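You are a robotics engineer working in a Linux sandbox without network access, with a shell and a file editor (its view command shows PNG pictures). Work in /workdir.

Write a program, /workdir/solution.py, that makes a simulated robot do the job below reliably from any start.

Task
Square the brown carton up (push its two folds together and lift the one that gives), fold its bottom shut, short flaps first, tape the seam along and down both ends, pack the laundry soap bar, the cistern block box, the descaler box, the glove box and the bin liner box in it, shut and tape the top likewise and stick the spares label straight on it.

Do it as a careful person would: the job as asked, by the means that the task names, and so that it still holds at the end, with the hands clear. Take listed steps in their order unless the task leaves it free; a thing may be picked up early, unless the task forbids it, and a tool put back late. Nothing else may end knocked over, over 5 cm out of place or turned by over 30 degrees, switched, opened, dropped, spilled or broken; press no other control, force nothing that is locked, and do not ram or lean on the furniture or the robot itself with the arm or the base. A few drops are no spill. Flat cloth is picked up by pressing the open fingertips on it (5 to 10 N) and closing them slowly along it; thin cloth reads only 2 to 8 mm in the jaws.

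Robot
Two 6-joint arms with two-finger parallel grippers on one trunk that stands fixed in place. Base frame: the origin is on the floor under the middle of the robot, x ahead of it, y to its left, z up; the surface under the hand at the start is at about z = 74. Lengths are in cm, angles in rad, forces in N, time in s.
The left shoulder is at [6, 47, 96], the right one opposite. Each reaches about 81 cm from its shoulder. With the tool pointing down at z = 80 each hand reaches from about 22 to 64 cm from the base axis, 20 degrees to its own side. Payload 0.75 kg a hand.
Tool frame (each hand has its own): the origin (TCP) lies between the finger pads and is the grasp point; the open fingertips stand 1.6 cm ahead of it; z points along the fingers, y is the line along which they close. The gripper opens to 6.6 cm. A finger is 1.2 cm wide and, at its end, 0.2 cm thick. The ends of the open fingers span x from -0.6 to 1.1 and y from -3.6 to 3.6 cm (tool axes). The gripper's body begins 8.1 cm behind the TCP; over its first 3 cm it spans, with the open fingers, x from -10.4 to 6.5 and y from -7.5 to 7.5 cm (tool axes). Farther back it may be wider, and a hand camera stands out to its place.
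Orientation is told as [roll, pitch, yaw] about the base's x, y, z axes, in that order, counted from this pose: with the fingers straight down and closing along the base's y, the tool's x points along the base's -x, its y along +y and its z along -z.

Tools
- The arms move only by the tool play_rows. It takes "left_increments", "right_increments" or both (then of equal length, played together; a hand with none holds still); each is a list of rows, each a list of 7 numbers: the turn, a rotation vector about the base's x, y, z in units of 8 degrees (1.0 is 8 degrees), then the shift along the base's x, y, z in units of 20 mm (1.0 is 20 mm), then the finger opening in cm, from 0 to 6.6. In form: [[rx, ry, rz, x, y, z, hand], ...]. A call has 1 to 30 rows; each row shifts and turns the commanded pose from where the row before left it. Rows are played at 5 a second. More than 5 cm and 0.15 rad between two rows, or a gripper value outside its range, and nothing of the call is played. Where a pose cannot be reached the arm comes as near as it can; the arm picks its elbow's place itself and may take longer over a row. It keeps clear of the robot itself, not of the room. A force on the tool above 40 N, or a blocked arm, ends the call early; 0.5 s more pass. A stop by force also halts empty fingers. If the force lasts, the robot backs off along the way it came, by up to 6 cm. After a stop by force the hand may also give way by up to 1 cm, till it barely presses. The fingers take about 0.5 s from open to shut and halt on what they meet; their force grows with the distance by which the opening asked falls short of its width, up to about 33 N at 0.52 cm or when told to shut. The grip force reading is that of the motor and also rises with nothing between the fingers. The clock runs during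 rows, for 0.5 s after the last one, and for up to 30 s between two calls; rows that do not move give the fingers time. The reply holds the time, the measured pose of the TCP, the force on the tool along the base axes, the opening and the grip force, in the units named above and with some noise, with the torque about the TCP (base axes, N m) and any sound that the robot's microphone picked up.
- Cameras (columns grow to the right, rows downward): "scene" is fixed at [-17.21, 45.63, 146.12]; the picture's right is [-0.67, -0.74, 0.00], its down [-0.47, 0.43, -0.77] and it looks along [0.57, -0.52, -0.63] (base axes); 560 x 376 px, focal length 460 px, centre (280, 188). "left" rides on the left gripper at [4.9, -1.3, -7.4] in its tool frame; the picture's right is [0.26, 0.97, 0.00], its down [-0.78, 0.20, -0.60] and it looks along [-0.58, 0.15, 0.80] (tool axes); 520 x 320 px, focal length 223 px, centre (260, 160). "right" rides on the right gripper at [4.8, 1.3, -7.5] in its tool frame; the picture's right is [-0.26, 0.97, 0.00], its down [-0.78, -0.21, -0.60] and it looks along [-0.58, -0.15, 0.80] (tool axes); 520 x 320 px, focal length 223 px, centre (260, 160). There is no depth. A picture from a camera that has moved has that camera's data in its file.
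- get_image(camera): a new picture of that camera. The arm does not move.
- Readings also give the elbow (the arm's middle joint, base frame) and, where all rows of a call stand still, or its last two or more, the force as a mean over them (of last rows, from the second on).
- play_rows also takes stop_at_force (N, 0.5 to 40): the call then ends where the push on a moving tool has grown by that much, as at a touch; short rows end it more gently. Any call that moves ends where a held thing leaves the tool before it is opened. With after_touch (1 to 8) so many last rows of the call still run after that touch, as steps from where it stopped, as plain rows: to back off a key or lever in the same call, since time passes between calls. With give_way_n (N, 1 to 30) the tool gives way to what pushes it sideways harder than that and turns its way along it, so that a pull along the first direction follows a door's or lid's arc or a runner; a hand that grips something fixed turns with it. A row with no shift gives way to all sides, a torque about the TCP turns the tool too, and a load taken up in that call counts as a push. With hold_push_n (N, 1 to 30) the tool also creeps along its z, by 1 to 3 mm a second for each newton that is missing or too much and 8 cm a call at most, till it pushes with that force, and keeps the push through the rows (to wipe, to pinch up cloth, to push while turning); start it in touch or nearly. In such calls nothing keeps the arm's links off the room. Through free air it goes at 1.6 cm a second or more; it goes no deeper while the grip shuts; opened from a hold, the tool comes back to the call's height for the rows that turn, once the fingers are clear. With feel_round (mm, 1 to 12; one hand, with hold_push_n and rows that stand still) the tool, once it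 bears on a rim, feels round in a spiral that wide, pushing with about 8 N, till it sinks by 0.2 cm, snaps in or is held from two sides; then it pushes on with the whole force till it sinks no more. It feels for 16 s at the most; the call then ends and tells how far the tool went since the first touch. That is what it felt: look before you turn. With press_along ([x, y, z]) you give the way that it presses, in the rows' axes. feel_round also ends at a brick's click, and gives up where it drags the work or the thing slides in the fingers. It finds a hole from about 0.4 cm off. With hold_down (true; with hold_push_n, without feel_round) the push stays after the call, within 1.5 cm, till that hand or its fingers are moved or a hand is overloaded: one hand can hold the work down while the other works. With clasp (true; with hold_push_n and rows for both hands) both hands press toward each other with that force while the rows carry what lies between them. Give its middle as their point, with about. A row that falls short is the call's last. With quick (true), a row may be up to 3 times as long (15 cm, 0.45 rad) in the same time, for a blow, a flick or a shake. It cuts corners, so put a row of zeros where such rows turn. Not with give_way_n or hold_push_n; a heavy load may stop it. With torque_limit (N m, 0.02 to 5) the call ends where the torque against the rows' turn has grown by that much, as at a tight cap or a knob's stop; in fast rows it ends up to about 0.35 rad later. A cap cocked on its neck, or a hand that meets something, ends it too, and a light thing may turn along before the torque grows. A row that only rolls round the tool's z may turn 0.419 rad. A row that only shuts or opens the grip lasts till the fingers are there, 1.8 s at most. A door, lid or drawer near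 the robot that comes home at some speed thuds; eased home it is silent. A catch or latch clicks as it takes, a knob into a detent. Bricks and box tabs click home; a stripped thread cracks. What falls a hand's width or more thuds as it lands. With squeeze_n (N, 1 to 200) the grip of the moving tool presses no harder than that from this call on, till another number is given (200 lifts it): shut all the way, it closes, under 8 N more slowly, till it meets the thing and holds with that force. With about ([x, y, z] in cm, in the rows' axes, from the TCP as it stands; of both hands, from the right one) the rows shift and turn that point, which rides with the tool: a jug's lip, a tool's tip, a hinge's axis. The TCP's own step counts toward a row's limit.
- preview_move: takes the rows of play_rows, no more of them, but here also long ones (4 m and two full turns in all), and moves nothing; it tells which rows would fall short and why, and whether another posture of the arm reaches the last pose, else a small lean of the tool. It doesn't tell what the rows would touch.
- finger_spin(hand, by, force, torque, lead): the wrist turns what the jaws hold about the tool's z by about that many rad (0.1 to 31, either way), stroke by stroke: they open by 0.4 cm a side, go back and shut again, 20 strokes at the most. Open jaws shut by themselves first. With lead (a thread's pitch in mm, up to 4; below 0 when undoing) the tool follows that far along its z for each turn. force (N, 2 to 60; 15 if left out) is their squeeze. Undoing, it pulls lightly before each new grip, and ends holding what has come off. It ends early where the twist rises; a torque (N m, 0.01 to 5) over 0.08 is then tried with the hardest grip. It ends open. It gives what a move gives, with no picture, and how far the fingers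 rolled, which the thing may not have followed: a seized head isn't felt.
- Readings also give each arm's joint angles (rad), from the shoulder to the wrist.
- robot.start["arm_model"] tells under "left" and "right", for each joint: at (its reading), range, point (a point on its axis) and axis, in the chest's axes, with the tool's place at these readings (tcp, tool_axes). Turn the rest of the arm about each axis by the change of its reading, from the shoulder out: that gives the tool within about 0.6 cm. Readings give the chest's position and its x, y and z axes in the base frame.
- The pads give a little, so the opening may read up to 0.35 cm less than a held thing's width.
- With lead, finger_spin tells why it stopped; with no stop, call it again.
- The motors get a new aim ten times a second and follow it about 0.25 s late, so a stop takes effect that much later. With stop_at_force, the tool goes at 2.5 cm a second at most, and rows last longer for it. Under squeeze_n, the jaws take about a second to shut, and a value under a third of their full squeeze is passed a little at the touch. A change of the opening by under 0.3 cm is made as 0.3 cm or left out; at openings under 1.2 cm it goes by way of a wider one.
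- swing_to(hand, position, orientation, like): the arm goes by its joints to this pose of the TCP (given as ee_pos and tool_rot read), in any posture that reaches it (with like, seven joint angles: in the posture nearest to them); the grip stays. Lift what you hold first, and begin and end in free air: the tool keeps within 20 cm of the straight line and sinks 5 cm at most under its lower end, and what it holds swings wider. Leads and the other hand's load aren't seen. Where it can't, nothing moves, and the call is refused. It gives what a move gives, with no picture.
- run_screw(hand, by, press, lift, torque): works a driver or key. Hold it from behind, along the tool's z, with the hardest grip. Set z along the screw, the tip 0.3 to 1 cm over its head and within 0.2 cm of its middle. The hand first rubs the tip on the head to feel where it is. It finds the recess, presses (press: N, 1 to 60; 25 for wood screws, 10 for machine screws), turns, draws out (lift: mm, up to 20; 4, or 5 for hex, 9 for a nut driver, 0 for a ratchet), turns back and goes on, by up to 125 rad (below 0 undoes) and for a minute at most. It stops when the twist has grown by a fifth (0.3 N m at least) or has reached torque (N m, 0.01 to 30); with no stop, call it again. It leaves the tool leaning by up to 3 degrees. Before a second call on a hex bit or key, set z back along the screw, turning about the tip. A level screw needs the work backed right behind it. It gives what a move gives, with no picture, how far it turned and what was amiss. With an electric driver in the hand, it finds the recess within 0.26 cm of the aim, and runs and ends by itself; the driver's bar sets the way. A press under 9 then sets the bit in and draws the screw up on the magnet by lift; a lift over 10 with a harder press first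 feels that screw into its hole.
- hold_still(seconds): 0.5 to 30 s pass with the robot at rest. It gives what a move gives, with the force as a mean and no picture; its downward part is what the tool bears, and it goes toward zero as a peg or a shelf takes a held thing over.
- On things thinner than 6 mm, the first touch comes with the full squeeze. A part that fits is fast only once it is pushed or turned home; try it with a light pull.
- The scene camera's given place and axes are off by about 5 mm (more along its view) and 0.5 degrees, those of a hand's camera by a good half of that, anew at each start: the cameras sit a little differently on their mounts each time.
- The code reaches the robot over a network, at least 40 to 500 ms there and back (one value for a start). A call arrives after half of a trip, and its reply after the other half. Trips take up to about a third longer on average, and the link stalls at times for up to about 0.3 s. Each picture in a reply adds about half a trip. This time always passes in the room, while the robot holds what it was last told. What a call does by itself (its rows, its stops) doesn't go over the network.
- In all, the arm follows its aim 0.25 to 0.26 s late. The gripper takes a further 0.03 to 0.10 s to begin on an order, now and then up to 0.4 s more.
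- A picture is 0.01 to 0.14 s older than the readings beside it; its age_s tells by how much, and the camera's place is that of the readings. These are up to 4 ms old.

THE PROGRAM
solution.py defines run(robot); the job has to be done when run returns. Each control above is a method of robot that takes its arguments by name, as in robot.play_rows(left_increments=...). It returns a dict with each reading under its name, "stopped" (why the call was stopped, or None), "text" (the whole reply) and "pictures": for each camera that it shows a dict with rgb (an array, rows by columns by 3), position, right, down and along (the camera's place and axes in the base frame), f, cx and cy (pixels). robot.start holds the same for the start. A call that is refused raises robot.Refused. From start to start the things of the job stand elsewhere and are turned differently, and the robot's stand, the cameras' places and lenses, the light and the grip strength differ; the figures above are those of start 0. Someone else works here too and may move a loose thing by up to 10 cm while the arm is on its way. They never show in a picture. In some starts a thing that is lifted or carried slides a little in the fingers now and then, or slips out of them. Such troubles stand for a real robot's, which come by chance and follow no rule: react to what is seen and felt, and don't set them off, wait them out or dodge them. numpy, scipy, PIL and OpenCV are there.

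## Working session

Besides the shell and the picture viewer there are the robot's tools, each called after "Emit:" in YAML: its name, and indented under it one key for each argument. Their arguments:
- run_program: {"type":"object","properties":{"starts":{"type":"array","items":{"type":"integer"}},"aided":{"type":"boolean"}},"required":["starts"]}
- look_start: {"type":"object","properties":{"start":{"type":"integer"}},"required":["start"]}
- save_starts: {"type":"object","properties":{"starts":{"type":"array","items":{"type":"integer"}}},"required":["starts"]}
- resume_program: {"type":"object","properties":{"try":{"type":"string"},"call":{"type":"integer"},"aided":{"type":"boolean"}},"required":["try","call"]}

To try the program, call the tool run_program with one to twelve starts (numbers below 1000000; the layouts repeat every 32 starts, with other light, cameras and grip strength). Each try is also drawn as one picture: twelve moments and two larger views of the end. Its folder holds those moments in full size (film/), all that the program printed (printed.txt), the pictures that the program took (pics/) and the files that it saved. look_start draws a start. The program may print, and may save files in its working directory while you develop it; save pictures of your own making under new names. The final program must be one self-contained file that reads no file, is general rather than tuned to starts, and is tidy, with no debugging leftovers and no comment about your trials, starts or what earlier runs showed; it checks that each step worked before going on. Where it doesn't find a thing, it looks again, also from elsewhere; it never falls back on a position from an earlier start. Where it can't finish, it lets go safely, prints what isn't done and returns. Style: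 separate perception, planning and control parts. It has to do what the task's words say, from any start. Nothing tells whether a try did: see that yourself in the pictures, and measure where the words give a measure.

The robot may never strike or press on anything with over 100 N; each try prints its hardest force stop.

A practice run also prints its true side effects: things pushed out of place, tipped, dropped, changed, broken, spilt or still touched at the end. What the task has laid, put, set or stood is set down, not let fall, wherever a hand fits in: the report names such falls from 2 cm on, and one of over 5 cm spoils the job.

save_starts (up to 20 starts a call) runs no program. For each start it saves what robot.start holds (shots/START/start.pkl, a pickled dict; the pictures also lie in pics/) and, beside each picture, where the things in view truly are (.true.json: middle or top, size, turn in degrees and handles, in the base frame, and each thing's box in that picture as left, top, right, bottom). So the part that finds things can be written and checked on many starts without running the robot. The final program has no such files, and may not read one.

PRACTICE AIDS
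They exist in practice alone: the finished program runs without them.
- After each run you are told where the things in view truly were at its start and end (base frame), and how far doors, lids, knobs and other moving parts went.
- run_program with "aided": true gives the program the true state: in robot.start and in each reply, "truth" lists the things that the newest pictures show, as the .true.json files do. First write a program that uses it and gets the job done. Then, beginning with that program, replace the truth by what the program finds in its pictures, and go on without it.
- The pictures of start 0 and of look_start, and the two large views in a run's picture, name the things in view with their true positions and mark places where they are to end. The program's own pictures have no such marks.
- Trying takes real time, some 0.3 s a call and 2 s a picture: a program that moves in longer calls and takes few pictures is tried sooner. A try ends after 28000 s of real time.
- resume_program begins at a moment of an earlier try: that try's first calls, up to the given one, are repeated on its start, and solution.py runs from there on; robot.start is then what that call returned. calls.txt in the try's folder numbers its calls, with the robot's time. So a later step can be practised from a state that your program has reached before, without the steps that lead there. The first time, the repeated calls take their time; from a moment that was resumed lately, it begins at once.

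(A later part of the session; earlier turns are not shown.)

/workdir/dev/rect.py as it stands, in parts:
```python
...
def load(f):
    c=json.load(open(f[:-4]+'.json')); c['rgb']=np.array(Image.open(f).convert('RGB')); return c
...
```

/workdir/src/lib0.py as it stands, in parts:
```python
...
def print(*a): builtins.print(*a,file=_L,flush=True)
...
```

```bash
cd /workdir; cat src/lib0.py; cat dev/b dev/l dev/v; ls runs; cat solution.py | tail -70
```

```text
import numpy as np, time, json, pickle
from scipy.spatial.transform import Rotation as Rot
np.set_printoptions(precision=2,suppress=True,linewidth=200)
import builtins
_L=open('log.txt','w')
def print(*a): builtins.print(*a,file=_L,flush=True)
R0=np.diag([-1.,1,-1])
A=lambda *a: np.array(a,float)
def rpy2R(r): return Rot.from_euler('xyz',r).as_matrix()@R0
def R2rpy(R): return Rot.from_matrix(R@R0).as_euler('xyz')
def unit(v):
    v=np.asarray(v,float); return v/np.linalg.norm(v)
def rot(ax,deg): return Rot.from_rotvec(unit(ax)*np.radians(deg)).as_matrix()
def rv(R): return Rot.from_matrix(R).as_rotvec()
def tool(z,y):
    z=unit(z); y=np.asarray(y,float); y=unit(y-z*(y@z)); return np.array([np.cross(y,z),y,z]).T
X,Y,Z=np.eye(3)
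def seg(a,b,ds=3.0,dr=0.12,n=None):
    w=rv(b[1]@a[1].T)
    n=n or max(1,int(np.ceil(max(np.linalg.norm(b[0]-a[0])/ds,np.linalg.norm(w)/dr))))
    return [(a[0]+(b[0]-a[0])*k/n,Rot.from_rotvec(w*k/n).as_matrix()@a[1],b[2]) for k in range(1,n+1)]
class C:
    def __init__(s,robot):
        s.r=robot; s.o=robot.start; s.truth=robot.start.get('truth')
        s.cmd={h:(s.p(h),s.R(h),s.o[h+'_opening'] if s.o[h+'_grip_force']<3 and s.o[h+'_opening']>0.3 else 0) for h in('left','right')}
    def p(s,h): return np.array(s.o[h+'_ee_pos'])
    def R(s,h): return rpy2R(s.o[h+'_tool_rot'])
    def F(s,h): return np.array(s.o[h+'_contact_force'])
    def play(s,paths,**kw):
        n=max(len(v) for v in paths.values())
        paths={h:list(v)+[v[-1]]*(n-len(v)) for h,v in paths.items()}
        for i in range(0,n,30):
            a={}
            for h,v in paths.items():
                rows=[]; c=s.cmd[h]
                for q in v[i:i+30]:
                    rows.append([*(np.degrees(rv(q[1]@c[1].T))/8),*((q[0]-c[0])/2),float(min(6.6,max(0,q[2])))]); c=q
                a[h+'_increments']=[[float(x) for x in r] for r in rows]; s.cmd[h]=c
            s.o=s.r.play_rows(**a,**kw); s.truth=s.o.get('truth')
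            extra=[l for l in s.o['text'].split('\n') if not l.startswith(('left_','right_','chest','clock','left joints','right joints','stops so'))]
            if extra: print('  !',[e.replace('the force on the tool changed by as much as was asked; the commanded pose now lies on the row\'s line, as far along as the tool got','touch') for e in extra])
            if s.o['stopped']:
                for h in paths: s.cmd[h]=(s.p(h),s.R(h),s.cmd[h][2])
                return s.o['stopped']
    def tgt(s,h,p=None,R=None,g=None,d=None):
        c=s.cmd[h]
        return ((c[0] if p is None else np.asarray(p,float))+(0 if d is None else np.asarray(d,float)),c[1] if R is None else R,c[2] if g is None else g)
    def go(s,h,p=None,R=None,g=None,d=None,ds=3.0,dr=0.12,n=None,**kw):
        return s.play({h:seg(s.cmd[h],s.tgt(h,p,R,g,d),ds,dr,n)},**kw)
    def swing(s,h,p,R,like=None):
        kw={} if like is None else {'like':[float(x) for x in like]}
        s.o=s.r.swing_to(hand=h,position=[float(x) for x in p],orientation=R2rpy(R).tolist(),**kw); s.truth=s.o.get('truth')
        s.cmd[h]=(np.asarray(p,float),R,s.cmd[h][2])
        if s.o['stopped']: print('  ! swing',s.o['stopped'])
    def show(s,h,tag=''):
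        print(f"{tag} t{s.o['clock']:.0f} {h[0]} p{s.p(h)} e{s.p(h)-s.cmd[h][0]} a{np.degrees(rv(s.R(h)@s.cmd[h][1].T)).round(1)} F{s.F(h)} op{s.o[h+'_opening']}")
    def img(s,*cams):
        for c in cams:
            o=s.r.get_image(camera=c); s.truth=o.get('truth')
        return o['pictures'][c]
    def T(s): return {t['name']:t for t in s.truth or []}
    def cs(s,tag=''):
        T=s.T(); c=T.get('brown carton',{})
        print('  C',tag,c.get('centre'),c.get('yaw'),c.get('tilt'),' '.join(''.join(w[0] for w in n.split()[2:4])+f"={t['now']:.0f}" for n,t in sorted(T.items(),key=lambda a:a[0].split()[3:]+a[0].split()) if 'now' in t))
    def cam(s,h):
        if h=='left': p,r,d,a=[4.9,-1.3,-7.4],[.26,.97,0],[-.78,.2,-.6],[-.58,.15,.8]
        else: p,r,d,a=[4.8,1.3,-7.5],[-.26,.97,0],[-.78,-.21,-.6],[-.58,-.15,.8]
        return np.array(p),Rot.from_matrix(np.array([r,d,a]).T).as_matrix()
    def q(s,h): return np.array(s.o[h+'_joint angles'])
    def look(s,h,eye,at,up=.3,shot=True):
        cp,cR=s.cam(h); v=cR@unit([0,-up,1]); a=unit(np.array(at,float)-eye); best=None
        B=Rot.align_vectors([a],[v])[0].as_matrix()
        for k in range(0,360,10):
            R=rot(a,k)@B; p=eye-R@cp; q=ik(h,p,R,s.q(h))
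            if q is None: continue
            cost=abs(q[4])+.3*abs(q[6])+.2*abs(q[5]-1)
            if best is None or cost<best[0]: best=(cost,p,R,q)
        if best is None: print('  ! no look',eye); return
        try: s.swing(h,*best[1:])
        except s.r.Refused as e: print('  ! look refused',eye,e); return
        if shot: return s.img(h)
    def settle(s,h,p,R=None,n=2):
        for k in range(n):
            e=np.asarray(p)-s.p(h)
            if np.linalg.norm(e)<.12: break
            s.go(h,d=e,R=None if R is None else R@s.R(h).T@s.cmd[h][1])
import warnings; warnings.filterwarnings('ignore')
LO=A(-3.05,-1.81,0,.04,-3.05,-1.83,-3.05); HI=A(3.05,1.22,0,3.1,3.05,2.19,3.05)
MT=np.array([[0,0,1.],[0,1,0],[-1,0,0]])
def Rx(a): c,s=np.cos(a),np.sin(a); return np.array([[1,0,0],[0,c,-s],[0,s,c]])
def Ry(a): c,s=np.cos(a),np.sin(a); return np.array([[c,0,s],[0,1,0],[-s,0,c]])
def Rz(a): c,s=np.cos(a),np.sin(a); return np.array([[c,-s,0],[s,c,0],[0,0,1]])
def iks(h,p,R,m=0.03):
    sg=1 if h=='right' else -1
    w=p-20*R[:,2]-A(6,-47*sg,96); r=np.hypot(w[0],w[1]); D=np.hypot(r,w[2])
    if D>60.4 or D<8: return []
    hd=np.arctan2(w[1],w[0]); a=np.arccos((30.58**2+D*D-900)/(2*30.58*D)); b=np.arccos((900+D*D-30.58**2)/(60*D)); el=np.arctan2(w[2],r)
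    q2=np.pi/2-el-a-.196; fp=b-el; q4=fp+np.pi/2-q2
    W=(Rz(hd)@Ry(fp)).T@R@MT.T; out=[]
    for f in(1,-1):
        q6=f*np.arccos(np.clip(W[0,0],-1,1)); q5=np.arctan2(f*W[1,0],-f*W[2,0]); q7=np.arctan2(f*W[0,1],f*W[0,2])
        q=A(sg*hd,q2,0,q4,sg*q5,q6,sg*q7); mm=A(m,m,0,m,m,m,m)
        if (q>=LO+mm).all() and (q<=HI-mm).all(): out.append(q)
    return out
def ik(h,p,R,near=None):
    o=iks(h,np.asarray(p,float),R)
    if not o: return None
    return min(o,key=lambda q: np.abs(q-near).sum() if near is not None else abs(q[4]))
def gunpose(roller,t,lean,off=(19.25,-3.3,-.4)):
    f=np.radians(lean); u=-Z*np.cos(f)-t*np.sin(f); v=-t*np.cos(f)+Z*np.sin(f); w=np.cross(u,v)
    return roller-u*off[0]-v*off[1]-w*off[2],tool(-w,v)
def pickgun(c,dx=4.4,z=77.3):
    h='right'; c.go(h,p=[36,-50,95],R=R0,g=6.6); c.img('right')
    g=c.T()['red tape gun']; gx=rot(Z,g['yaw'])@X; gy=rot(Z,g['yaw'])@Y
    P=A(*g['handles'][0])+gx*dx; P[2]=z; R=tool(-Z,gy)
    c.go(h,p=P+8*Z,R=R,g=3.6); c.go(h,p=P+4*Z); c.settle(h,P+4*Z); c.go(h,d=-4*Z,ds=1)
    c.go(h,g=0,n=4); c.go(h,d=5*Z,ds=1); c.go(h,d=20*Z)
def gs(c,tag=''):
    g=c.T().get('red tape gun')
    if g:
        R=c.R('right'); p=c.p('right')
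        print('  G',tag,R.T@(A(*g['centre'])-p),R.T@(A(*g['handles'][0])-p),g['tilt'],'M',c.o['right_moment'])
def fr(c):
    t=c.T()['brown carton']; return A(*t['centre'][:2],74),rot(Z,t['yaw'])@X,rot(Z,t['yaw'])@Y
#!/bin/bash
cd /workdir; cat src/lib0.py - > solution.py
#!/bin/bash
d=$(ls -d /workdir/runs/* | sort -V | tail -1); echo $d $(tail -1 $d/calls.txt); cut -c1-${1:-200} $d/log.txt
#!/usr/bin/env python3
"""v [cols] [scale] [slice] : montage of the pictures of the newest run (hand pictures turned upright)"""
import sys,glob,os,json
sys.path.insert(0,'/workdir/dev')
from mont import mont
from PIL import Image
run=os.environ.get('RUN')
run=sorted(glob.glob(f'/workdir/runs/{run}*'))[-1] if run else max(glob.glob('/workdir/runs/*'),key=lambda d:int(os.path.basename(d).split('_')[0]))
f=sorted([x for x in glob.glob(run+'/pics/*.png') if '/000_' not in x],key=lambda x:int(os.path.basename(x).split('_')[0]))
cols=int(sys.argv[1]) if len(sys.argv)>1 else 3; sc=float(sys.argv[2]) if len(sys.argv)>2 else 1
if len(sys.argv)>3:
    a=sys.argv[3]
    if ':' in a: f=eval('f['+a+']')
    elif a.isalpha(): f=[x for x in f if a in os.path.basename(x)]
    elif '-' in a: lo,hi=map(int,a.split('-')); f=[x for x in f if lo<=int(os.path.basename(x).split('_')[0])<=hi]
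    else: f=[x for x in f if int(os.path.basename(x).split('_')[0]) in eval('['+a+']')]
ims=[]
for x in f:
    i=Image.open(x).convert('RGB')
    j=x[:-4]+'.json'
    if os.path.exists(j) and json.load(open(j))['down'][2]>0: i=i.rotate(180)
    ims.append(i)
print(run,len(f))
mont(ims,'/workdir/v/a.png',cols,sc,[os.path.basename(x) for x in f])
003_start0
004_start0
005_start0
006_start0
007_start0
008_start17
009_start17
010_start17
011_start17
012_start17
            R=rot(a,k)@B; p=eye-R@cp; q=ik(h,p,R,s.q(h))
            if q is None: continue
            cost=abs(q[4])+.3*abs(q[6])+.2*abs(q[5]-1)
            if best is None or cost<best[0]: best=(cost,p,R,q)
        if best is None: print('  ! no look',eye); return
        try: s.swing(h,*best[1:])
        except s.r.Refused as e: print('  ! look refused',eye,e); return
        if shot: return s.img(h)
    def settle(s,h,p,R=None,n=2):
        for k in range(n):
            e=np.asarray(p)-s.p(h)
            if np.linalg.norm(e)<.12: break
            s.go(h,d=e,R=None if R is None else R@s.R(h).T@s.cmd[h][1])
import warnings; warnings.filterwarnings('ignore')
LO=A(-3.05,-1.81,0,.04,-3.05,-1.83,-3.05); HI=A(3.05,1.22,0,3.1,3.05,2.19,3.05)
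MT=np.array([[0,0,1.],[0,1,0],[-1,0,0]])
def Rx(a): c,s=np.cos(a),np.sin(a); return np.array([[1,0,0],[0,c,-s],[0,s,c]])
def Ry(a): c,s=np.cos(a),np.sin(a); return np.array([[c,0,s],[0,1,0],[-s,0,c]])
def Rz(a): c,s=np.cos(a),np.sin(a); return np.array([[c,-s,0],[s,c,0],[0,0,1]])
def iks(h,p,R,m=0.03):
    sg=1 if h=='right' else -1
    w=p-20*R[:,2]-A(6,-47*sg,96); r=np.hypot(w[0],w[1]); D=np.hypot(r,w[2])
    if D>60.4 or D<8: return []
    hd=np.arctan2(w[1],w[0]); a=np.arccos((30.58**2+D*D-900)/(2*30.58*D)); b=np.arccos((900+D*D-30.58**2)/(60*D)); el=np.arctan2(w[2],r)
    q2=np.pi/2-el-a-.196; fp=b-el; q4=fp+np.pi/2-q2
    W=(Rz(hd)@Ry(fp)).T@R@MT.T; out=[]
    for f in(1,-1):
        q6=f*np.arccos(np.clip(W[0,0],-1,1)); q5=np.arctan2(f*W[1,0],-f*W[2,0]); q7=np.arctan2(f*W[0,1],f*W[0,2])
        q=A(sg*hd,q2,0,q4,sg*q5,q6,sg*q7); mm=A(m,m,0,m,m,m,m)
        if (q>=LO+mm).all() and (q<=HI-mm).all(): out.append(q)
    return out
def ik(h,p,R,near=None):
    o=iks(h,np.asarray(p,float),R)
    if not o: return None
    return min(o,key=lambda q: np.abs(q-near).sum() if near is not None else abs(q[4]))
def gunpose(roller,t,lean,off=(19.25,-3.3,-.4)):
    f=np.radians(lean); u=-Z*np.cos(f)-t*np.sin(f); v=-t*np.cos(f)+Z*np.sin(f); w=np.cross(u,v)
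    return roller-u*off[0]-v*off[1]-w*off[2],tool(-w,v)
def pickgun(c,dx=4.4,z=77.3):
    h='right'; c.go(h,p=[36,-50,95],R=R0,g=6.6); c.img('right')
    g=c.T()['red tape gun']; gx=rot(Z,g['yaw'])@X; gy=rot(Z,g['yaw'])@Y
    P=A(*g['handles'][0])+gx*dx; P[2]=z; R=tool(-Z,gy)
    c.go(h,p=P+8*Z,R=R,g=3.6); c.go(h,p=P+4*Z); c.settle(h,P+4*Z); c.go(h,d=-4*Z,ds=1)
    c.go(h,g=0,n=4); c.go(h,d=5*Z,ds=1); c.go(h,d=20*Z)
def gs(c,tag=''):
    g=c.T().get('red tape gun')
    if g:
        R=c.R('right'); p=c.p('right')
        print('  G',tag,R.T@(A(*g['centre'])-p),R.T@(A(*g['handles'][0])-p),g['tilt'],'M',c.o['right_moment'])
def fr(c):
    t=c.T()['brown carton']; return A(*t['centre'][:2],74),rot(Z,t['yaw'])@X,rot(Z,t['yaw'])@Y
def run(robot):
    c=C(robot); h='right'; l='left'
    o,ex,ez=A(39.2,-3.5,74),rot(Z,-92)@X,rot(Z,-92)@Y; o=o-1*ez
    Rl=lambda a: tool(rot(ez,-a)@-Z,-ez); Rr=lambda a: tool(rot(ez,a)@-Z,ez)
    L=lambda p,a=15: (p-Rl(a)@A(.6,0,1.6),Rl(a),0); Q=lambda p,a=18: (p-Rr(a)@A(.6,0,1.6),Rr(a),0)
    def st(al,be,sq,sh,tl,tr):
        piv=o+(12+sh)*ex
        return L(piv+rot(ez,al)@-ex*24+sq/2*ex-.1*Z-al/50*Z,tl),Q(piv+rot(ez,-be)@ex*17-sq/2*ex-al/50*Z,tr)
    cur=A(50,60,1,6,40,40); c.cmd[l],c.cmd[h]=st(*cur)
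    def to(*n,k=6):
        nonlocal cur
        P=[st(*s) for s in np.linspace(cur,n,k+1)[1:]]; cur=A(*n)
        c.play({l:[p[0] for p in P],h:[p[1] for p in P]}); print(n,c.F(l),c.F(h)); c.cs()
    c.img('scene'); c.cs()
    robot.hold_still(seconds=30)
    for a in (40,35,30,25): to(a,a+12,0,6,35,35)
    to(50,60,0,6,40,40,k=10); to(60,65,0,6,50,50); to(70,72,0,6,60,60); to(76,78,0,6,65,65);  c.img('scene')
    for a in (70,60,55,50,45,40,35,30,25): to(a,a+12,0,6,max(35,a-10),max(35,a-10))
    c.img('scene')
```

View /workdir/start0/pics/000_scene.png

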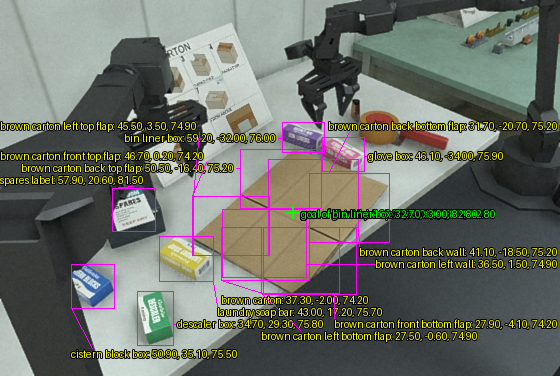

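```bash
cd /workdir; python3 -c "
import json
for t in json.load(open('shots/17/pics/000_scene.true.json')): print(t)
" | cut -c1-330; cat runs/011_start17/calls.txt | cut -c1-120; cat runs/011_start17/log.txt | cut -c1-200; ls runs/011_start17
```

```text
time_s
things
1 3.4 s play_rows
2 4.5 s play_rows
3 5.3 s play_rows
4 7.3 s play_rows
5 8.4 s play_rows
6 9.2 s play_rows
7 11.5 s play_rows
8 11.6 s get_image
9 13.8 s play_rows
10 15.9 s play_rows
11 17.1 s play_rows
12 18.3 s play_rows
13 19.4 s play_rows
14 21.6 s play_rows
15 23.8 s play_rows
16 23.8 s get_image
17 26.0 s play_rows
18 28.2 s play_rows
19 28.2 s get_image
20 30.4 s play_rows
21 30.5 s get_image
22 30.6 s get_image
23 30.6 s get_image
24 32.8 s play_rows
25 35.0 s play_rows
26 35.0 s get_image
27 37.2 s play_rows
28 40.0 s play_rows
29 45.5 s play_rows
30 45.6 s get_image
[[-0.03 -1.   -0.01]
 [-0.97  0.03 -0.26]
 [ 0.26  0.   -0.97]] [[ 0.03  1.    0.01]
 [ 0.97 -0.03  0.26]
 [ 0.26  0.   -0.97]]
  ! ['stopped in row 7 (left hand): touch']
 t7 l p[38.6  10.77 75.79] e[0. 0. 0.] a[0. 0. 0.] F[-0.4  0.5  2.6] op0.0
  ! ['stopped in row 8 (right hand): touch']
 t12 r p[ 35.84 -34.48  75.73] e[0. 0. 0.] a[0. 0. 0.] F[ 2.4  0.2 -6.3] op0.0
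(0, 0, 3, 0, 15, 18)
 t14 l p[40.13  9.64 75.79] e[1.53 1.62 0.5 ] a[ 0.3 -0.4  2. ] F[-6.2 15.4 10.4] op0.0
 t14 r p[ 37.67 -33.76  75.76] e[ 0.47 -1.75  0.42] a[-0.2 -0.6 -2.1] F[ -5.7 -12.    2.8] op0.0
  C  [39.8, -3.5, 74.2] -92.0 0 bb=0 fb=0 lb=0 ft=0 lt=0 bw=178 lw=2
(0, 10, 4, 0, 15, 20)
 t16 l p[40.91  9.93 75.78] e[2.33 2.41 0.49] a[ 0.5 -0.4  2.8] F[-5.1 18.5 12.3] op0.0
 t16 r p[ 37.53 -33.28  77.76] e[ 0.3  -1.98 -0.49] a[-0.8  0.3 -2.4] F[  0.4 -11.1  -5.2] op0.0
  C  [40.4, -3.2, 74.8] -93.0 3 bb=0 fb=0 lb=0 ft=0 lt=0 bw=178 lw=2
(0, 12, 5, 0, 15, 20)
 t17 l p[41.23  9.87 75.77] e[2.66 2.85 0.48] a[ 0.8 -0.3  3.3] F[-8.2 23.3 15.1] op0.0
 t17 r p[ 37.61 -33.29  78.17] e[ 0.36 -2.6  -0.66] a[-0.8  0.5 -3.2] F[ -2.5 -14.9  -5.1] op0.0
  C  [40.5, -3.2, 75.0] -93.0 4 bb=0 fb=0 lb=0 ft=0 lt=0 bw=178 lw=2
(0, 12, 6, 0, 15, 20)
 t18 l p[41.34  9.83 75.77] e[2.79 3.31 0.48] a[ 1.1 -0.   3.6] F[-10.1  25.4  18.4] op0.0
 t18 r p[ 37.75 -33.34  78.22] e[ 0.48 -3.15 -0.61] a[-0.9  0.7 -3.7] F[ -2.4 -18.1  -5.4] op0.0
  C  [40.6, -3.3, 75.0] -93.0 4 bb=0 fb=-0 lb=0 ft=0 lt=0 bw=178 lw=2
(0, 12, 7, 0, 15, 20)
 t19 l p[41.54  9.76 75.8 ] e[3.01 3.74 0.51] a[1.5 0.2 4. ] F[-11.3  28.8  20.7] op0.0
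 t19 r p[ 37.93 -33.37  78.29] e[ 0.65 -3.68 -0.54] a[-1.2  0.6 -4.1] F[ -3.7 -23.8  -1.5] op0.0
  C  [40.8, -3.3, 75.0] -93.0 4 bb=0 fb=-0 lb=0 ft=0 lt=0 bw=178 lw=2
(0, 25, 4, 0, 15, 25)
 t22 l p[41.63  9.75 75.8 ] e[3.05 2.23 0.51] a[ 0.4 -0.9  3.1] F[9.9 6.2 9.4] op0.0
 t22 r p[ 38.03 -32.11  82.04] e[ 0.76 -2.03 -0.34] a[-1.1 -0.1 -2.7] F[  0.5 -11.2  -0.8] op0.0
  C  [40.9, -3.4, 74.2] -94.0 0 bb=0 fb=0 lb=0 ft=-0 lt=-0 bw=155 lw=25
(0, 45, 2, 0, 15, 30)
 t24 l p[41.01  9.93 75.79] e[2.39 1.41 0.5 ] a[-0.2 -0.9  2.8] F[10.2 -1.1  6.2] op0.0
 t24 r p[ 37.95 -28.95  86.68] e[ 0.6  -1.16 -0.43] a[-0.8  0.1 -1.5] F[ 0.  -5.6 -2.5] op0.0
  C  [40.3, -3.4, 74.2] -93.0 0 bb=0 fb=0 lb=0 ft=-0 lt=-0 bw=135 lw=45
(15, 45, 1.5, 3, 25, 30)
 t26 l p[39.22  6.89 79.14] e[ 0.72  1.71 -1.87] a[2.  1.3 1.3] F[ 2.1  4.6 -6. ] op0.0
 t26 r p[ 37.99 -31.73  86.86] e[ 0.75 -0.69  0.05] a[-0.4 -0.5 -1.3] F[ 5.  -3.1 -0.6] op0.0
  C  [39.1, -6.4, 76.0] -90.0 9 bb=0 lb=0 rb=-0 ft=-0 lt=-0 bw=125 lw=55
(40, 50, 1, 5, 35, 35)
 t28 l p[40.69  0.96 88.18] e[ 2.41  2.13 -1.31] a[1.7 0.5 3. ] F[1.1 9.8 1. ] op0.0
 t28 r p[ 37.9  -32.88  87.46] e[ 0.71 -0.6   0.27] a[-0.3 -0.5 -1.5] F[ 2.9 -3.4  0.8] op0.0
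  C  [40.1, -10.7, 80.6] -93.0 33 bb=0 fb=0 lb=0 rb=-0 ft=-0 lt=-0 bw=96 lw=84
(50, 60, 1, 6, 40, 40)
 t30 l p[40.92 -3.43 92.87] e[2.77 1.62 0.74] a[-0.2 -1.1  3.1] F[-4.1 13.6  7.4] op0.0
 t30 r p[ 37.86 -31.55  88.51] e[ 0.62 -0.61 -0.05] a[-0.4 -0.2 -1.5] F[ 1.2 -3.5 -1.3] op0.0
  C  [40.2, -13.1, 83.0] -95.0 48 bb=0 lb=0 rb=-0 lt=-0 rt=-0 bw=74 lw=106 rw=106
(35, 60, 0, 6, 45, 45)
 t33 l p[38.34 -0.23 86.34] e[ 0.03  0.02 -1.33] a[1.4 0.6 0.3] F[ 7.6 -6.  -5.1] op0.0
 t33 r p[ 37.93 -31.61  89.28] e[ 0.71 -0.11  0.55] a[-0.2 -1.1 -0.9] F[ 0.2 -0.4  2.4] op0.0
  C  [38.0, -12.6, 79.9] -91.0 28 bb=0 lb=0 rb=-0 lt=-0 rt=-0 bw=85 lw=95 rw=95
(20, 60, 0, 6, 45, 45)
 t35 l p[38.62  2.41 82.84] e[ 0.21 -0.23  0.42] a[-0.3 -0.4  0.4] F[ 1.4 -0.6  2.5] op0.0
 t35 r p[ 37.74 -31.58  89.28] e[ 0.52 -0.08  0.25] a[-0.  -0.6 -0.7] F[ 3.3  1.  -1.8] op0.0
  C  [38.1, -10.9, 78.2] -91.0 20 bb=0 lb=0 rb=-0 lt=-0 rt=-0 bw=97 lw=83 rw=83
(12, 55, -1, 6, 45, 45)
 t37 l p[39.22  2.85 82.54] e[ 0.76 -1.21  3.18] a[-2.4 -0.1  2.5] F[-3.6  2.6 34.8] op0.0
 t37 r p[ 37.92 -33.27  89.03] e[ 0.76 -0.02  0.64] a[ 0.1 -1.1 -0.9] F[0.3 0.  1.3] op0.0
  C  [38.5, -10.6, 78.1] -93.0 19 fb=0 lb=0 rb=-0 bt=-0 lt=-0 rt=-0 bw=104 lw=76 rw=76
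  C  [36.9, -8.8, 74.2] -86.0 0 bb=0 lb=0 rb=-0 bt=-0 lt=0 rt=0 bw=143 lw=37 rw=37
  C  [36.9, -8.8, 74.2] -86.0 0 bb=0 lb=0 rb=-0 bt=-0 lt=0 rt=0 bw=143 lw=37 rw=37
calls.txt
film
film.png
log.txt
pics
printed.txt
solution.py
```

```bash
cd /workdir; python3 -c "
import json
for t in json.load(open('shots/17/pics/000_scene.true.json'))['things']: print(t)
" | cut -c1-330; sed -n '/^def run/,$p' runs/011_start17/solution.py
```

```text
{'name': 'brown carton', 'centre': [39.2, -3.5, 74.2], 'size': [24.0, 10.6, 0.4], 'yaw': -92.0, 'tilt': 0, 'foot_top_z': [74.0, 74.3]}
{'name': 'laundry soap bar', 'centre': [28.7, 15.6, 75.7], 'size': [9.5, 5.2, 3.4], 'yaw': 16.0, 'tilt': 0, 'foot_top_z': [74.0, 77.4], 'box': [166, 239, 212, 278]}
{'name': 'brown carton inside', 'top': [34.5, -3.3, 82.8], 'size': [22.8, 15.8], 'yaw': -92.0}
{'name': 'cistern block box', 'centre': [29.6, 24.8, 75.5], 'size': [9.8, 5.0, 3.0], 'yaw': -6.0, 'tilt': 0, 'foot_top_z': [74.0, 77.0], 'box': [135, 258, 176, 305]}
{'name': 'descaler box', 'centre': [28.2, 36.1, 75.8], 'size': [8.2, 4.4, 3.6], 'yaw': 2.0, 'tilt': 0, 'foot_top_z': [74.0, 77.6], 'box': [94, 296, 137, 340]}
{'name': 'glove box', 'centre': [27.2, -36.6, 75.9], 'size': [10.5, 5.0, 3.8], 'yaw': -17.0, 'tilt': 0, 'foot_top_z': [74.0, 77.8], 'box': [315, 135, 349, 171]}
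{'name': 'bin liner box', 'centre': [43.1, -38.4, 76.0], 'size': [11.0, 4.4, 4.0], 'yaw': -26.0, 'tilt': 0, 'foot_top_z': [74.0, 78.0], 'box': [285, 108, 310, 141]}
{'name': 'spares label', 'centre': [43.8, 22.4, 81.5], 'size': [7.6, 11.4, 0.0], 'yaw': -111.0, 'tilt': 0, 'foot_top_z': [81.4, 81.6], 'box': [104, 203, 145, 249]}
{'name': 'label feeder', 'centre': [46.2, 21.5, 77.7], 'size': [12.0, 11.8, 7.5], 'yaw': -111.0, 'tilt': 0, 'foot_top_z': [74.0, 81.5], 'box': [98, 193, 158, 257]}
{'name': 'brown carton back wall', 'centre': [38.7, -20.4, 75.2], 'moves': 'turns', 'axis': [-1.0, 0.03, 0.0], 'pivot': [38.4, -32.4, 75.0], 'now': 178.0, 'shut_open': [90.0, 0.0], 'box': [224, 134, 308, 194]}
{'name': 'brown carton back top flap', 'centre': [48.4, -20.7, 75.2], 'handles': [[51.8, -20.8, 75.2]], 'moves': 'turns', 'axis': [0.03, 1.0, 0.0], 'pivot': [44.1, -20.6, 75.2], 'now': 0.0, 'shut_open': [90.0, 0.0], 'box': [207, 121, 282, 172]}
{'name': 'brown carton back bottom flap', 'centre': [29.1, -20.2, 75.2], 'handles': [[25.5, -24.0, 75.2]], 'moves': 'turns', 'axis': [-0.03, -1.0, 0.0], 'pivot': [33.4, -20.3, 75.2], 'now': 0.0, 'shut_open': [90.0, 0.0], 'box': [249, 152, 328, 212]}
{'name': 'brown carton left wall', 'centre': [39.3, 0.1, 74.9], 'moves': 'turns', 'axis': [-1.0, 0.03, 0.0], 'pivot': [39.1, -8.4, 75.0], 'now': 2.0, 'shut_open': [90.0, 0.0], 'box': [176, 174, 247, 230]}
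{'name': 'brown carton front top flap', 'centre': [48.9, -3.7, 74.2], 'handles': [[52.3, -3.8, 74.2]], 'moves': 'turns', 'axis': [-0.03, -1.0, 0.0], 'pivot': [44.5, -3.6, 74.2], 'now': 0.0, 'shut_open': [90.0, 0.0], 'box': [159, 158, 224, 198]}
{'name': 'brown carton front bottom flap', 'centre': [29.6, -3.2, 74.2], 'handles': [[26.2, 0.8, 74.2]], 'moves': 'turns', 'axis': [0.03, 1.0, 0.0], 'pivot': [33.9, -3.3, 74.2], 'now': 0.0, 'shut_open': [90.0, 0.0], 'box': [200, 195, 286, 251]}
{'name': 'brown carton left bottom flap', 'centre': [30.1, 0.3, 74.9], 'handles': [[26.5, -2.3, 75.0]], 'moves': 'turns', 'axis': [-0.03, -1.0, 0.03], 'pivot': [34.4, 0.2, 74.9], 'now': 0.0, 'shut_open': [90.0, 0.0], 'box': [198, 194, 267, 250]}
def run(robot):
    c=C(robot); h='right'; l='left'
    o,ex,ez=fr(c); o=o-1*ez
    Rl=lambda a: tool(rot(ez,-a)@-Z,-ez); Rr=lambda a: tool(rot(ez,a)@-Z,ez)
    print(Rl(15),Rr(15))
    L=lambda p,a=15: (p-Rl(a)@A(.6,0,1.6),Rl(a),0); Q=lambda p,a=18: (p-Rr(a)@A(.6,0,1.6),Rr(a),0)
    c.play({l:seg(c.cmd[l],L(o-13.2*ex+12*Z)),h:seg(c.cmd[h],Q(o+30*ex-ez+12*Z))})
    c.go(l,d=-9*Z); c.settle(l,L(o-13.2*ex+3*Z)[0]); c.go(l,d=-5*Z,ds=.5,stop_at_force=4); c.show(l)
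    c.go(h,d=-7*Z); c.settle(h,Q(o+30*ex-ez+4*Z)[0]); c.go(h,d=-6*Z,ds=.5,stop_at_force=4); c.show(h)
    c.img('scene')
    def st(al,be,sq,sh,tl,tr):
        piv=o+(12+sh)*ex
        return L(piv+rot(ez,al)@-ex*24+sq/2*ex-.1*Z-al/50*Z,tl),Q(piv+rot(ez,-be)@ex*17-sq/2*ex-al/50*Z,tr)
    cur=A(0,0,-2.2,0,15,18)
    def to(*n,k=8):
        nonlocal cur
        P=[st(*s) for s in np.linspace(cur,n,k+1)[1:]]; cur=A(*n)
        c.play({l:[p[0] for p in P],h:[p[1] for p in P]}); print(n); c.show(l); c.show(h); c.cs()
    to(0,0,3,0,15,18); to(0,10,4,0,15,20); to(0,12,5,0,15,20,k=3); to(0,12,6,0,15,20,k=3); to(0,12,7,0,15,20,k=3)
    to(0,25,4,0,15,25); to(0,45,2,0,15,30); c.img('scene')
    to(15,45,1.5,3,25,30); to(40,50,1,5,35,35); c.img('scene'); to(50,60,1,6,40,40); c.img('scene','left','right')
    to(35,60,0,6,45,45); to(20,60,0,6,45,45); c.img('scene'); to(12,55,-1,6,45,45); c.go(l,d=-5*ex+Z,ds=.5); c.cs(); c.go(l,n=25); c.cs(); c.img('scene')
```

View /workdir/runs/011_start17/film.png

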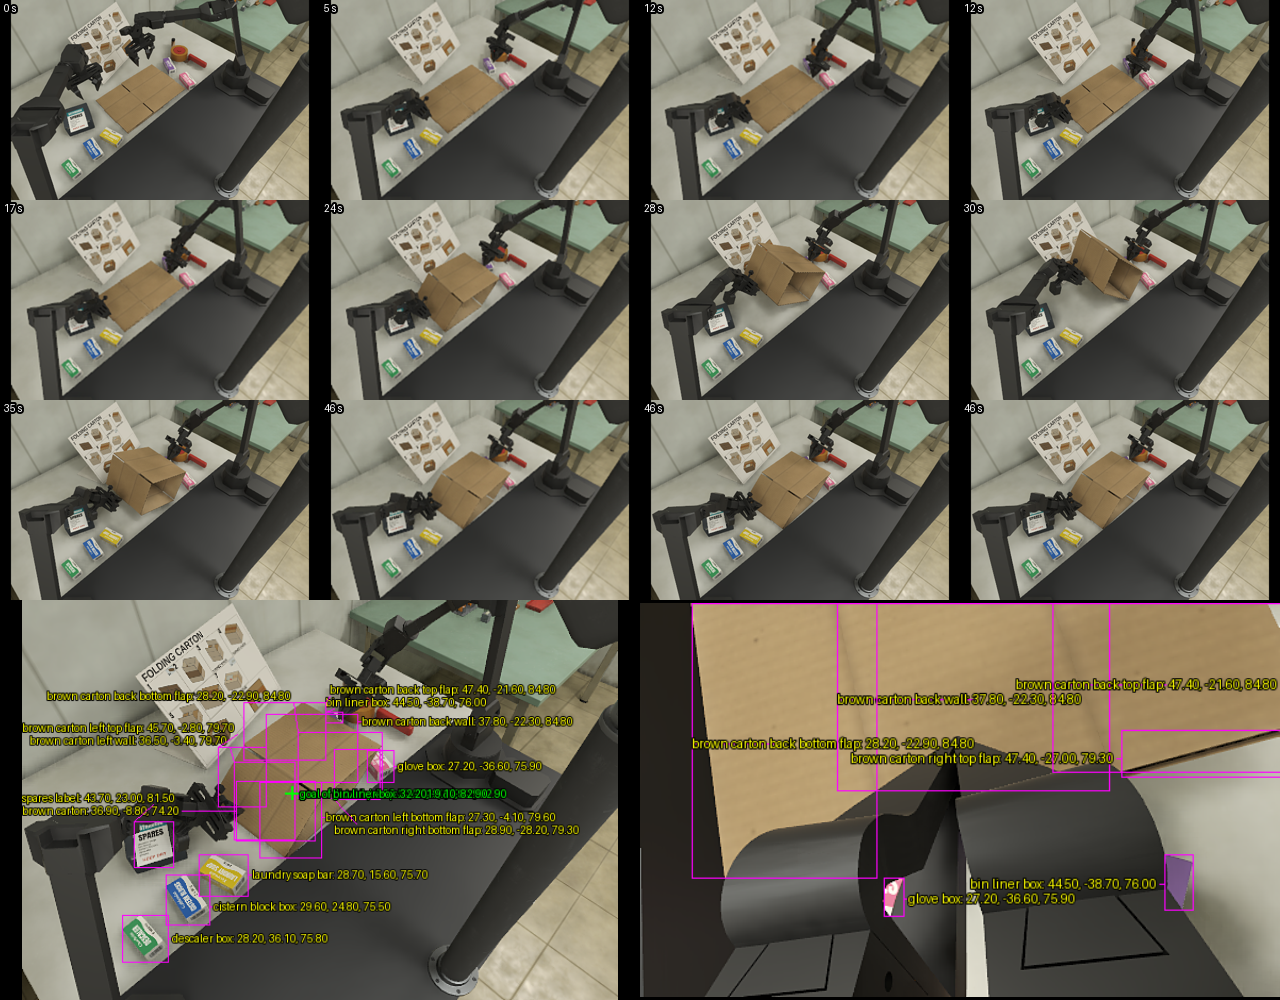

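```bash
cd /workdir; cat > dev/clear.py <<'E'
import json,numpy as np
for n in range(32):
    T={}
    for cam in ('scene','left','right'):
        for t in json.load(open(f'shots/{n}/pics/000_{cam}.true.json'))['things']: T[t['name']]=t
    c=T['brown carton']; a=np.radians(c['yaw']); ex=np.array([np.cos(a),np.sin(a)]); ez=np.array([-ex[1],ex[0]]); o=np.array(c['centre'][:2])
    def dist(t,p):
        a=np.radians(t['yaw']); d=p-np.array(t['centre'][:2]); q=np.abs([d[0]*np.cos(a)+d[1]*np.sin(a),-d[0]*np.sin(a)+d[1]*np.cos(a)])-np.array(t['size'][:2])/2
        return np.linalg.norm(np.maximum(q,0))
    it=[t for k,t in T.items() if 'size' in t and 'centre' in t and 'carton' not in k]
    cam=json.load(open(f'shots/{n}/pics/000_scene.json'))
    print(n,c['centre'][:2],c['yaw'],'L',[(t['name'][:7],round(dist(t,o-12*ex))) for t in it if dist(t,o-12*ex)<14],'R',[(t['name'][:7],round(dist(t,o+29*ex))) for t in it if dist(t,o+29*ex)<14],np.round(cam['position']))
E
python3 dev/clear.py
```

```text
0 [37.3, -2.0] -77.0 L [('laundry', 6)] R [('glove b', 1), ('bin lin', 10)] [-17.  46. 146.]
1 [38.5, -7.5] -90.0 L [('laundry', 5), ('spares ', 10), ('label f', 9)] R [('glove b', 5), ('bin lin', 4)] [ 24. -79. 148.]Traceback (most recent call last):
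  File "/workdir/dev/clear.py", line 6, in <module>
    c=T['brown carton']; a=np.radians(c['yaw']); ex=np.array([np.cos(a),np.sin(a)]); ez=np.array([-ex[1],ex[0]]); o=np.array(c['centre'][:2])
      ~^^^^^^^^^^^^^^^^
KeyError: 'brown carton'
```

```bash
cd /workdir; sed -i "s/    c=T\['brown carton'\];/    if 'brown carton' not in T: continue\n    c=T['brown carton'];/" dev/clear.py; python3 dev/clear.py | tr -d "'"
```

```text
0 [37.3, -2.0] -77.0 L [(laundry, 6)] R [(glove b, 1), (bin lin, 10)] [-17.  46. 146.]
1 [38.5, -7.5] -90.0 L [(laundry, 5), (spares , 10), (label f, 9)] R [(glove b, 5), (bin lin, 4)] [ 24. -79. 148.]
3 [45.5, -3.1] -87.0 L [(laundry, 3), (cistern, 13), (label f, 12)] R [(glove b, 7), (bin lin, 9)] [   7. -100.  172.]
4 [42.2, -4.2] -107.0 L [(spares , 10), (label f, 7)] R [(glove b, 3), (bin lin, 8)] [ 34. -78. 150.]
5 [39.0, 8.6] -94.0 L [(laundry, 3), (spares , 13), (label f, 14)] R [(glove b, 7), (bin lin, 9)] [  3. -31. 165.]
6 [43.5, -2.5] -90.0 L [(laundry, 5), (spares , 10), (label f, 9)] R [(glove b, 5), (bin lin, 8)] [-29. -66. 179.]
9 [32.3, -5.3] -70.0 L [(descale, 9)] R [(glove b, 5), (bin lin, 9)] [ 26.  76. 147.]
10 [38.3, -12.6] -81.0 L [(cistern, 11), (spares , 12)] R [(glove b, 10), (bin lin, 5)] [ 10. -66. 162.]
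11 [33.5, -2.5] -90.0 L [(cistern, 7), (spares , 10), (label f, 9)] R [(glove b, 5), (bin lin, 2)] [-25. -67. 188.]
14 [45.1, -4.2] -84.0 L [(laundry, 5), (spares , 8), (label f, 7)] R [(glove b, 2), (bin lin, 7)] [-13. -51. 196.]
15 [41.7, -5.9] -65.0 L [(cistern, 9), (descale, 9)] R [(bin lin, 4)] [ 20. -75. 147.]
16 [49.5, -14.8] -99.0 L [(laundry, 8), (spares , 8)] R [(glove b, 2), (bin lin, 11), (red tap, 12)] [ 19.  68. 140.]
17 [39.2, -3.5] -92.0 L [(laundry, 8), (spares , 11), (label f, 9)] R [(glove b, 6), (bin lin, 2)] [-21.  35. 163.]
18 [46.0, 0.0] -95.0 L [(laundry, 7)] R [(glove b, 3), (bin lin, 4)] [ 19. -69. 196.]
19 [43.5, -12.5] -90.0 L [(laundry, 5), (cistern, 13), (spares , 10), (label f, 9)] R [(glove b, 5), (bin lin, 4)] [ -0. -82. 191.]
20 [35.0, -0.4] -101.0 L [(laundry, 7), (spares , 12)] R [(glove b, 1)] [ 15.  85. 144.]
21 [38.3, -3.8] -97.0 L [(laundry, 8), (spares , 13)] R [(glove b, 2), (bin lin, 12)] [ 29.  79. 142.]
22 [36.0, 5.8] -95.0 L [(laundry, 4), (spares , 11)] R [(glove b, 1)] [ -1.  86. 150.]
24 [38.5, -2.5] -90.0 L [(laundry, 8), (spares , 10), (label f, 9)] R [(glove b, 4), (bin lin, 4)] [ 12. -68. 150.]
26 [35.6, -11.9] -92.0 L [(laundry, 3), (spares , 11)] R [(glove b, 2), (bin lin, 11)] [ 19. -82. 150.]
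31 [41.7, -13.7] -71.0 L [(laundry, 8), (spares , 11)] R [(bin lin, 4)] [ 22. -89. 142.]
```

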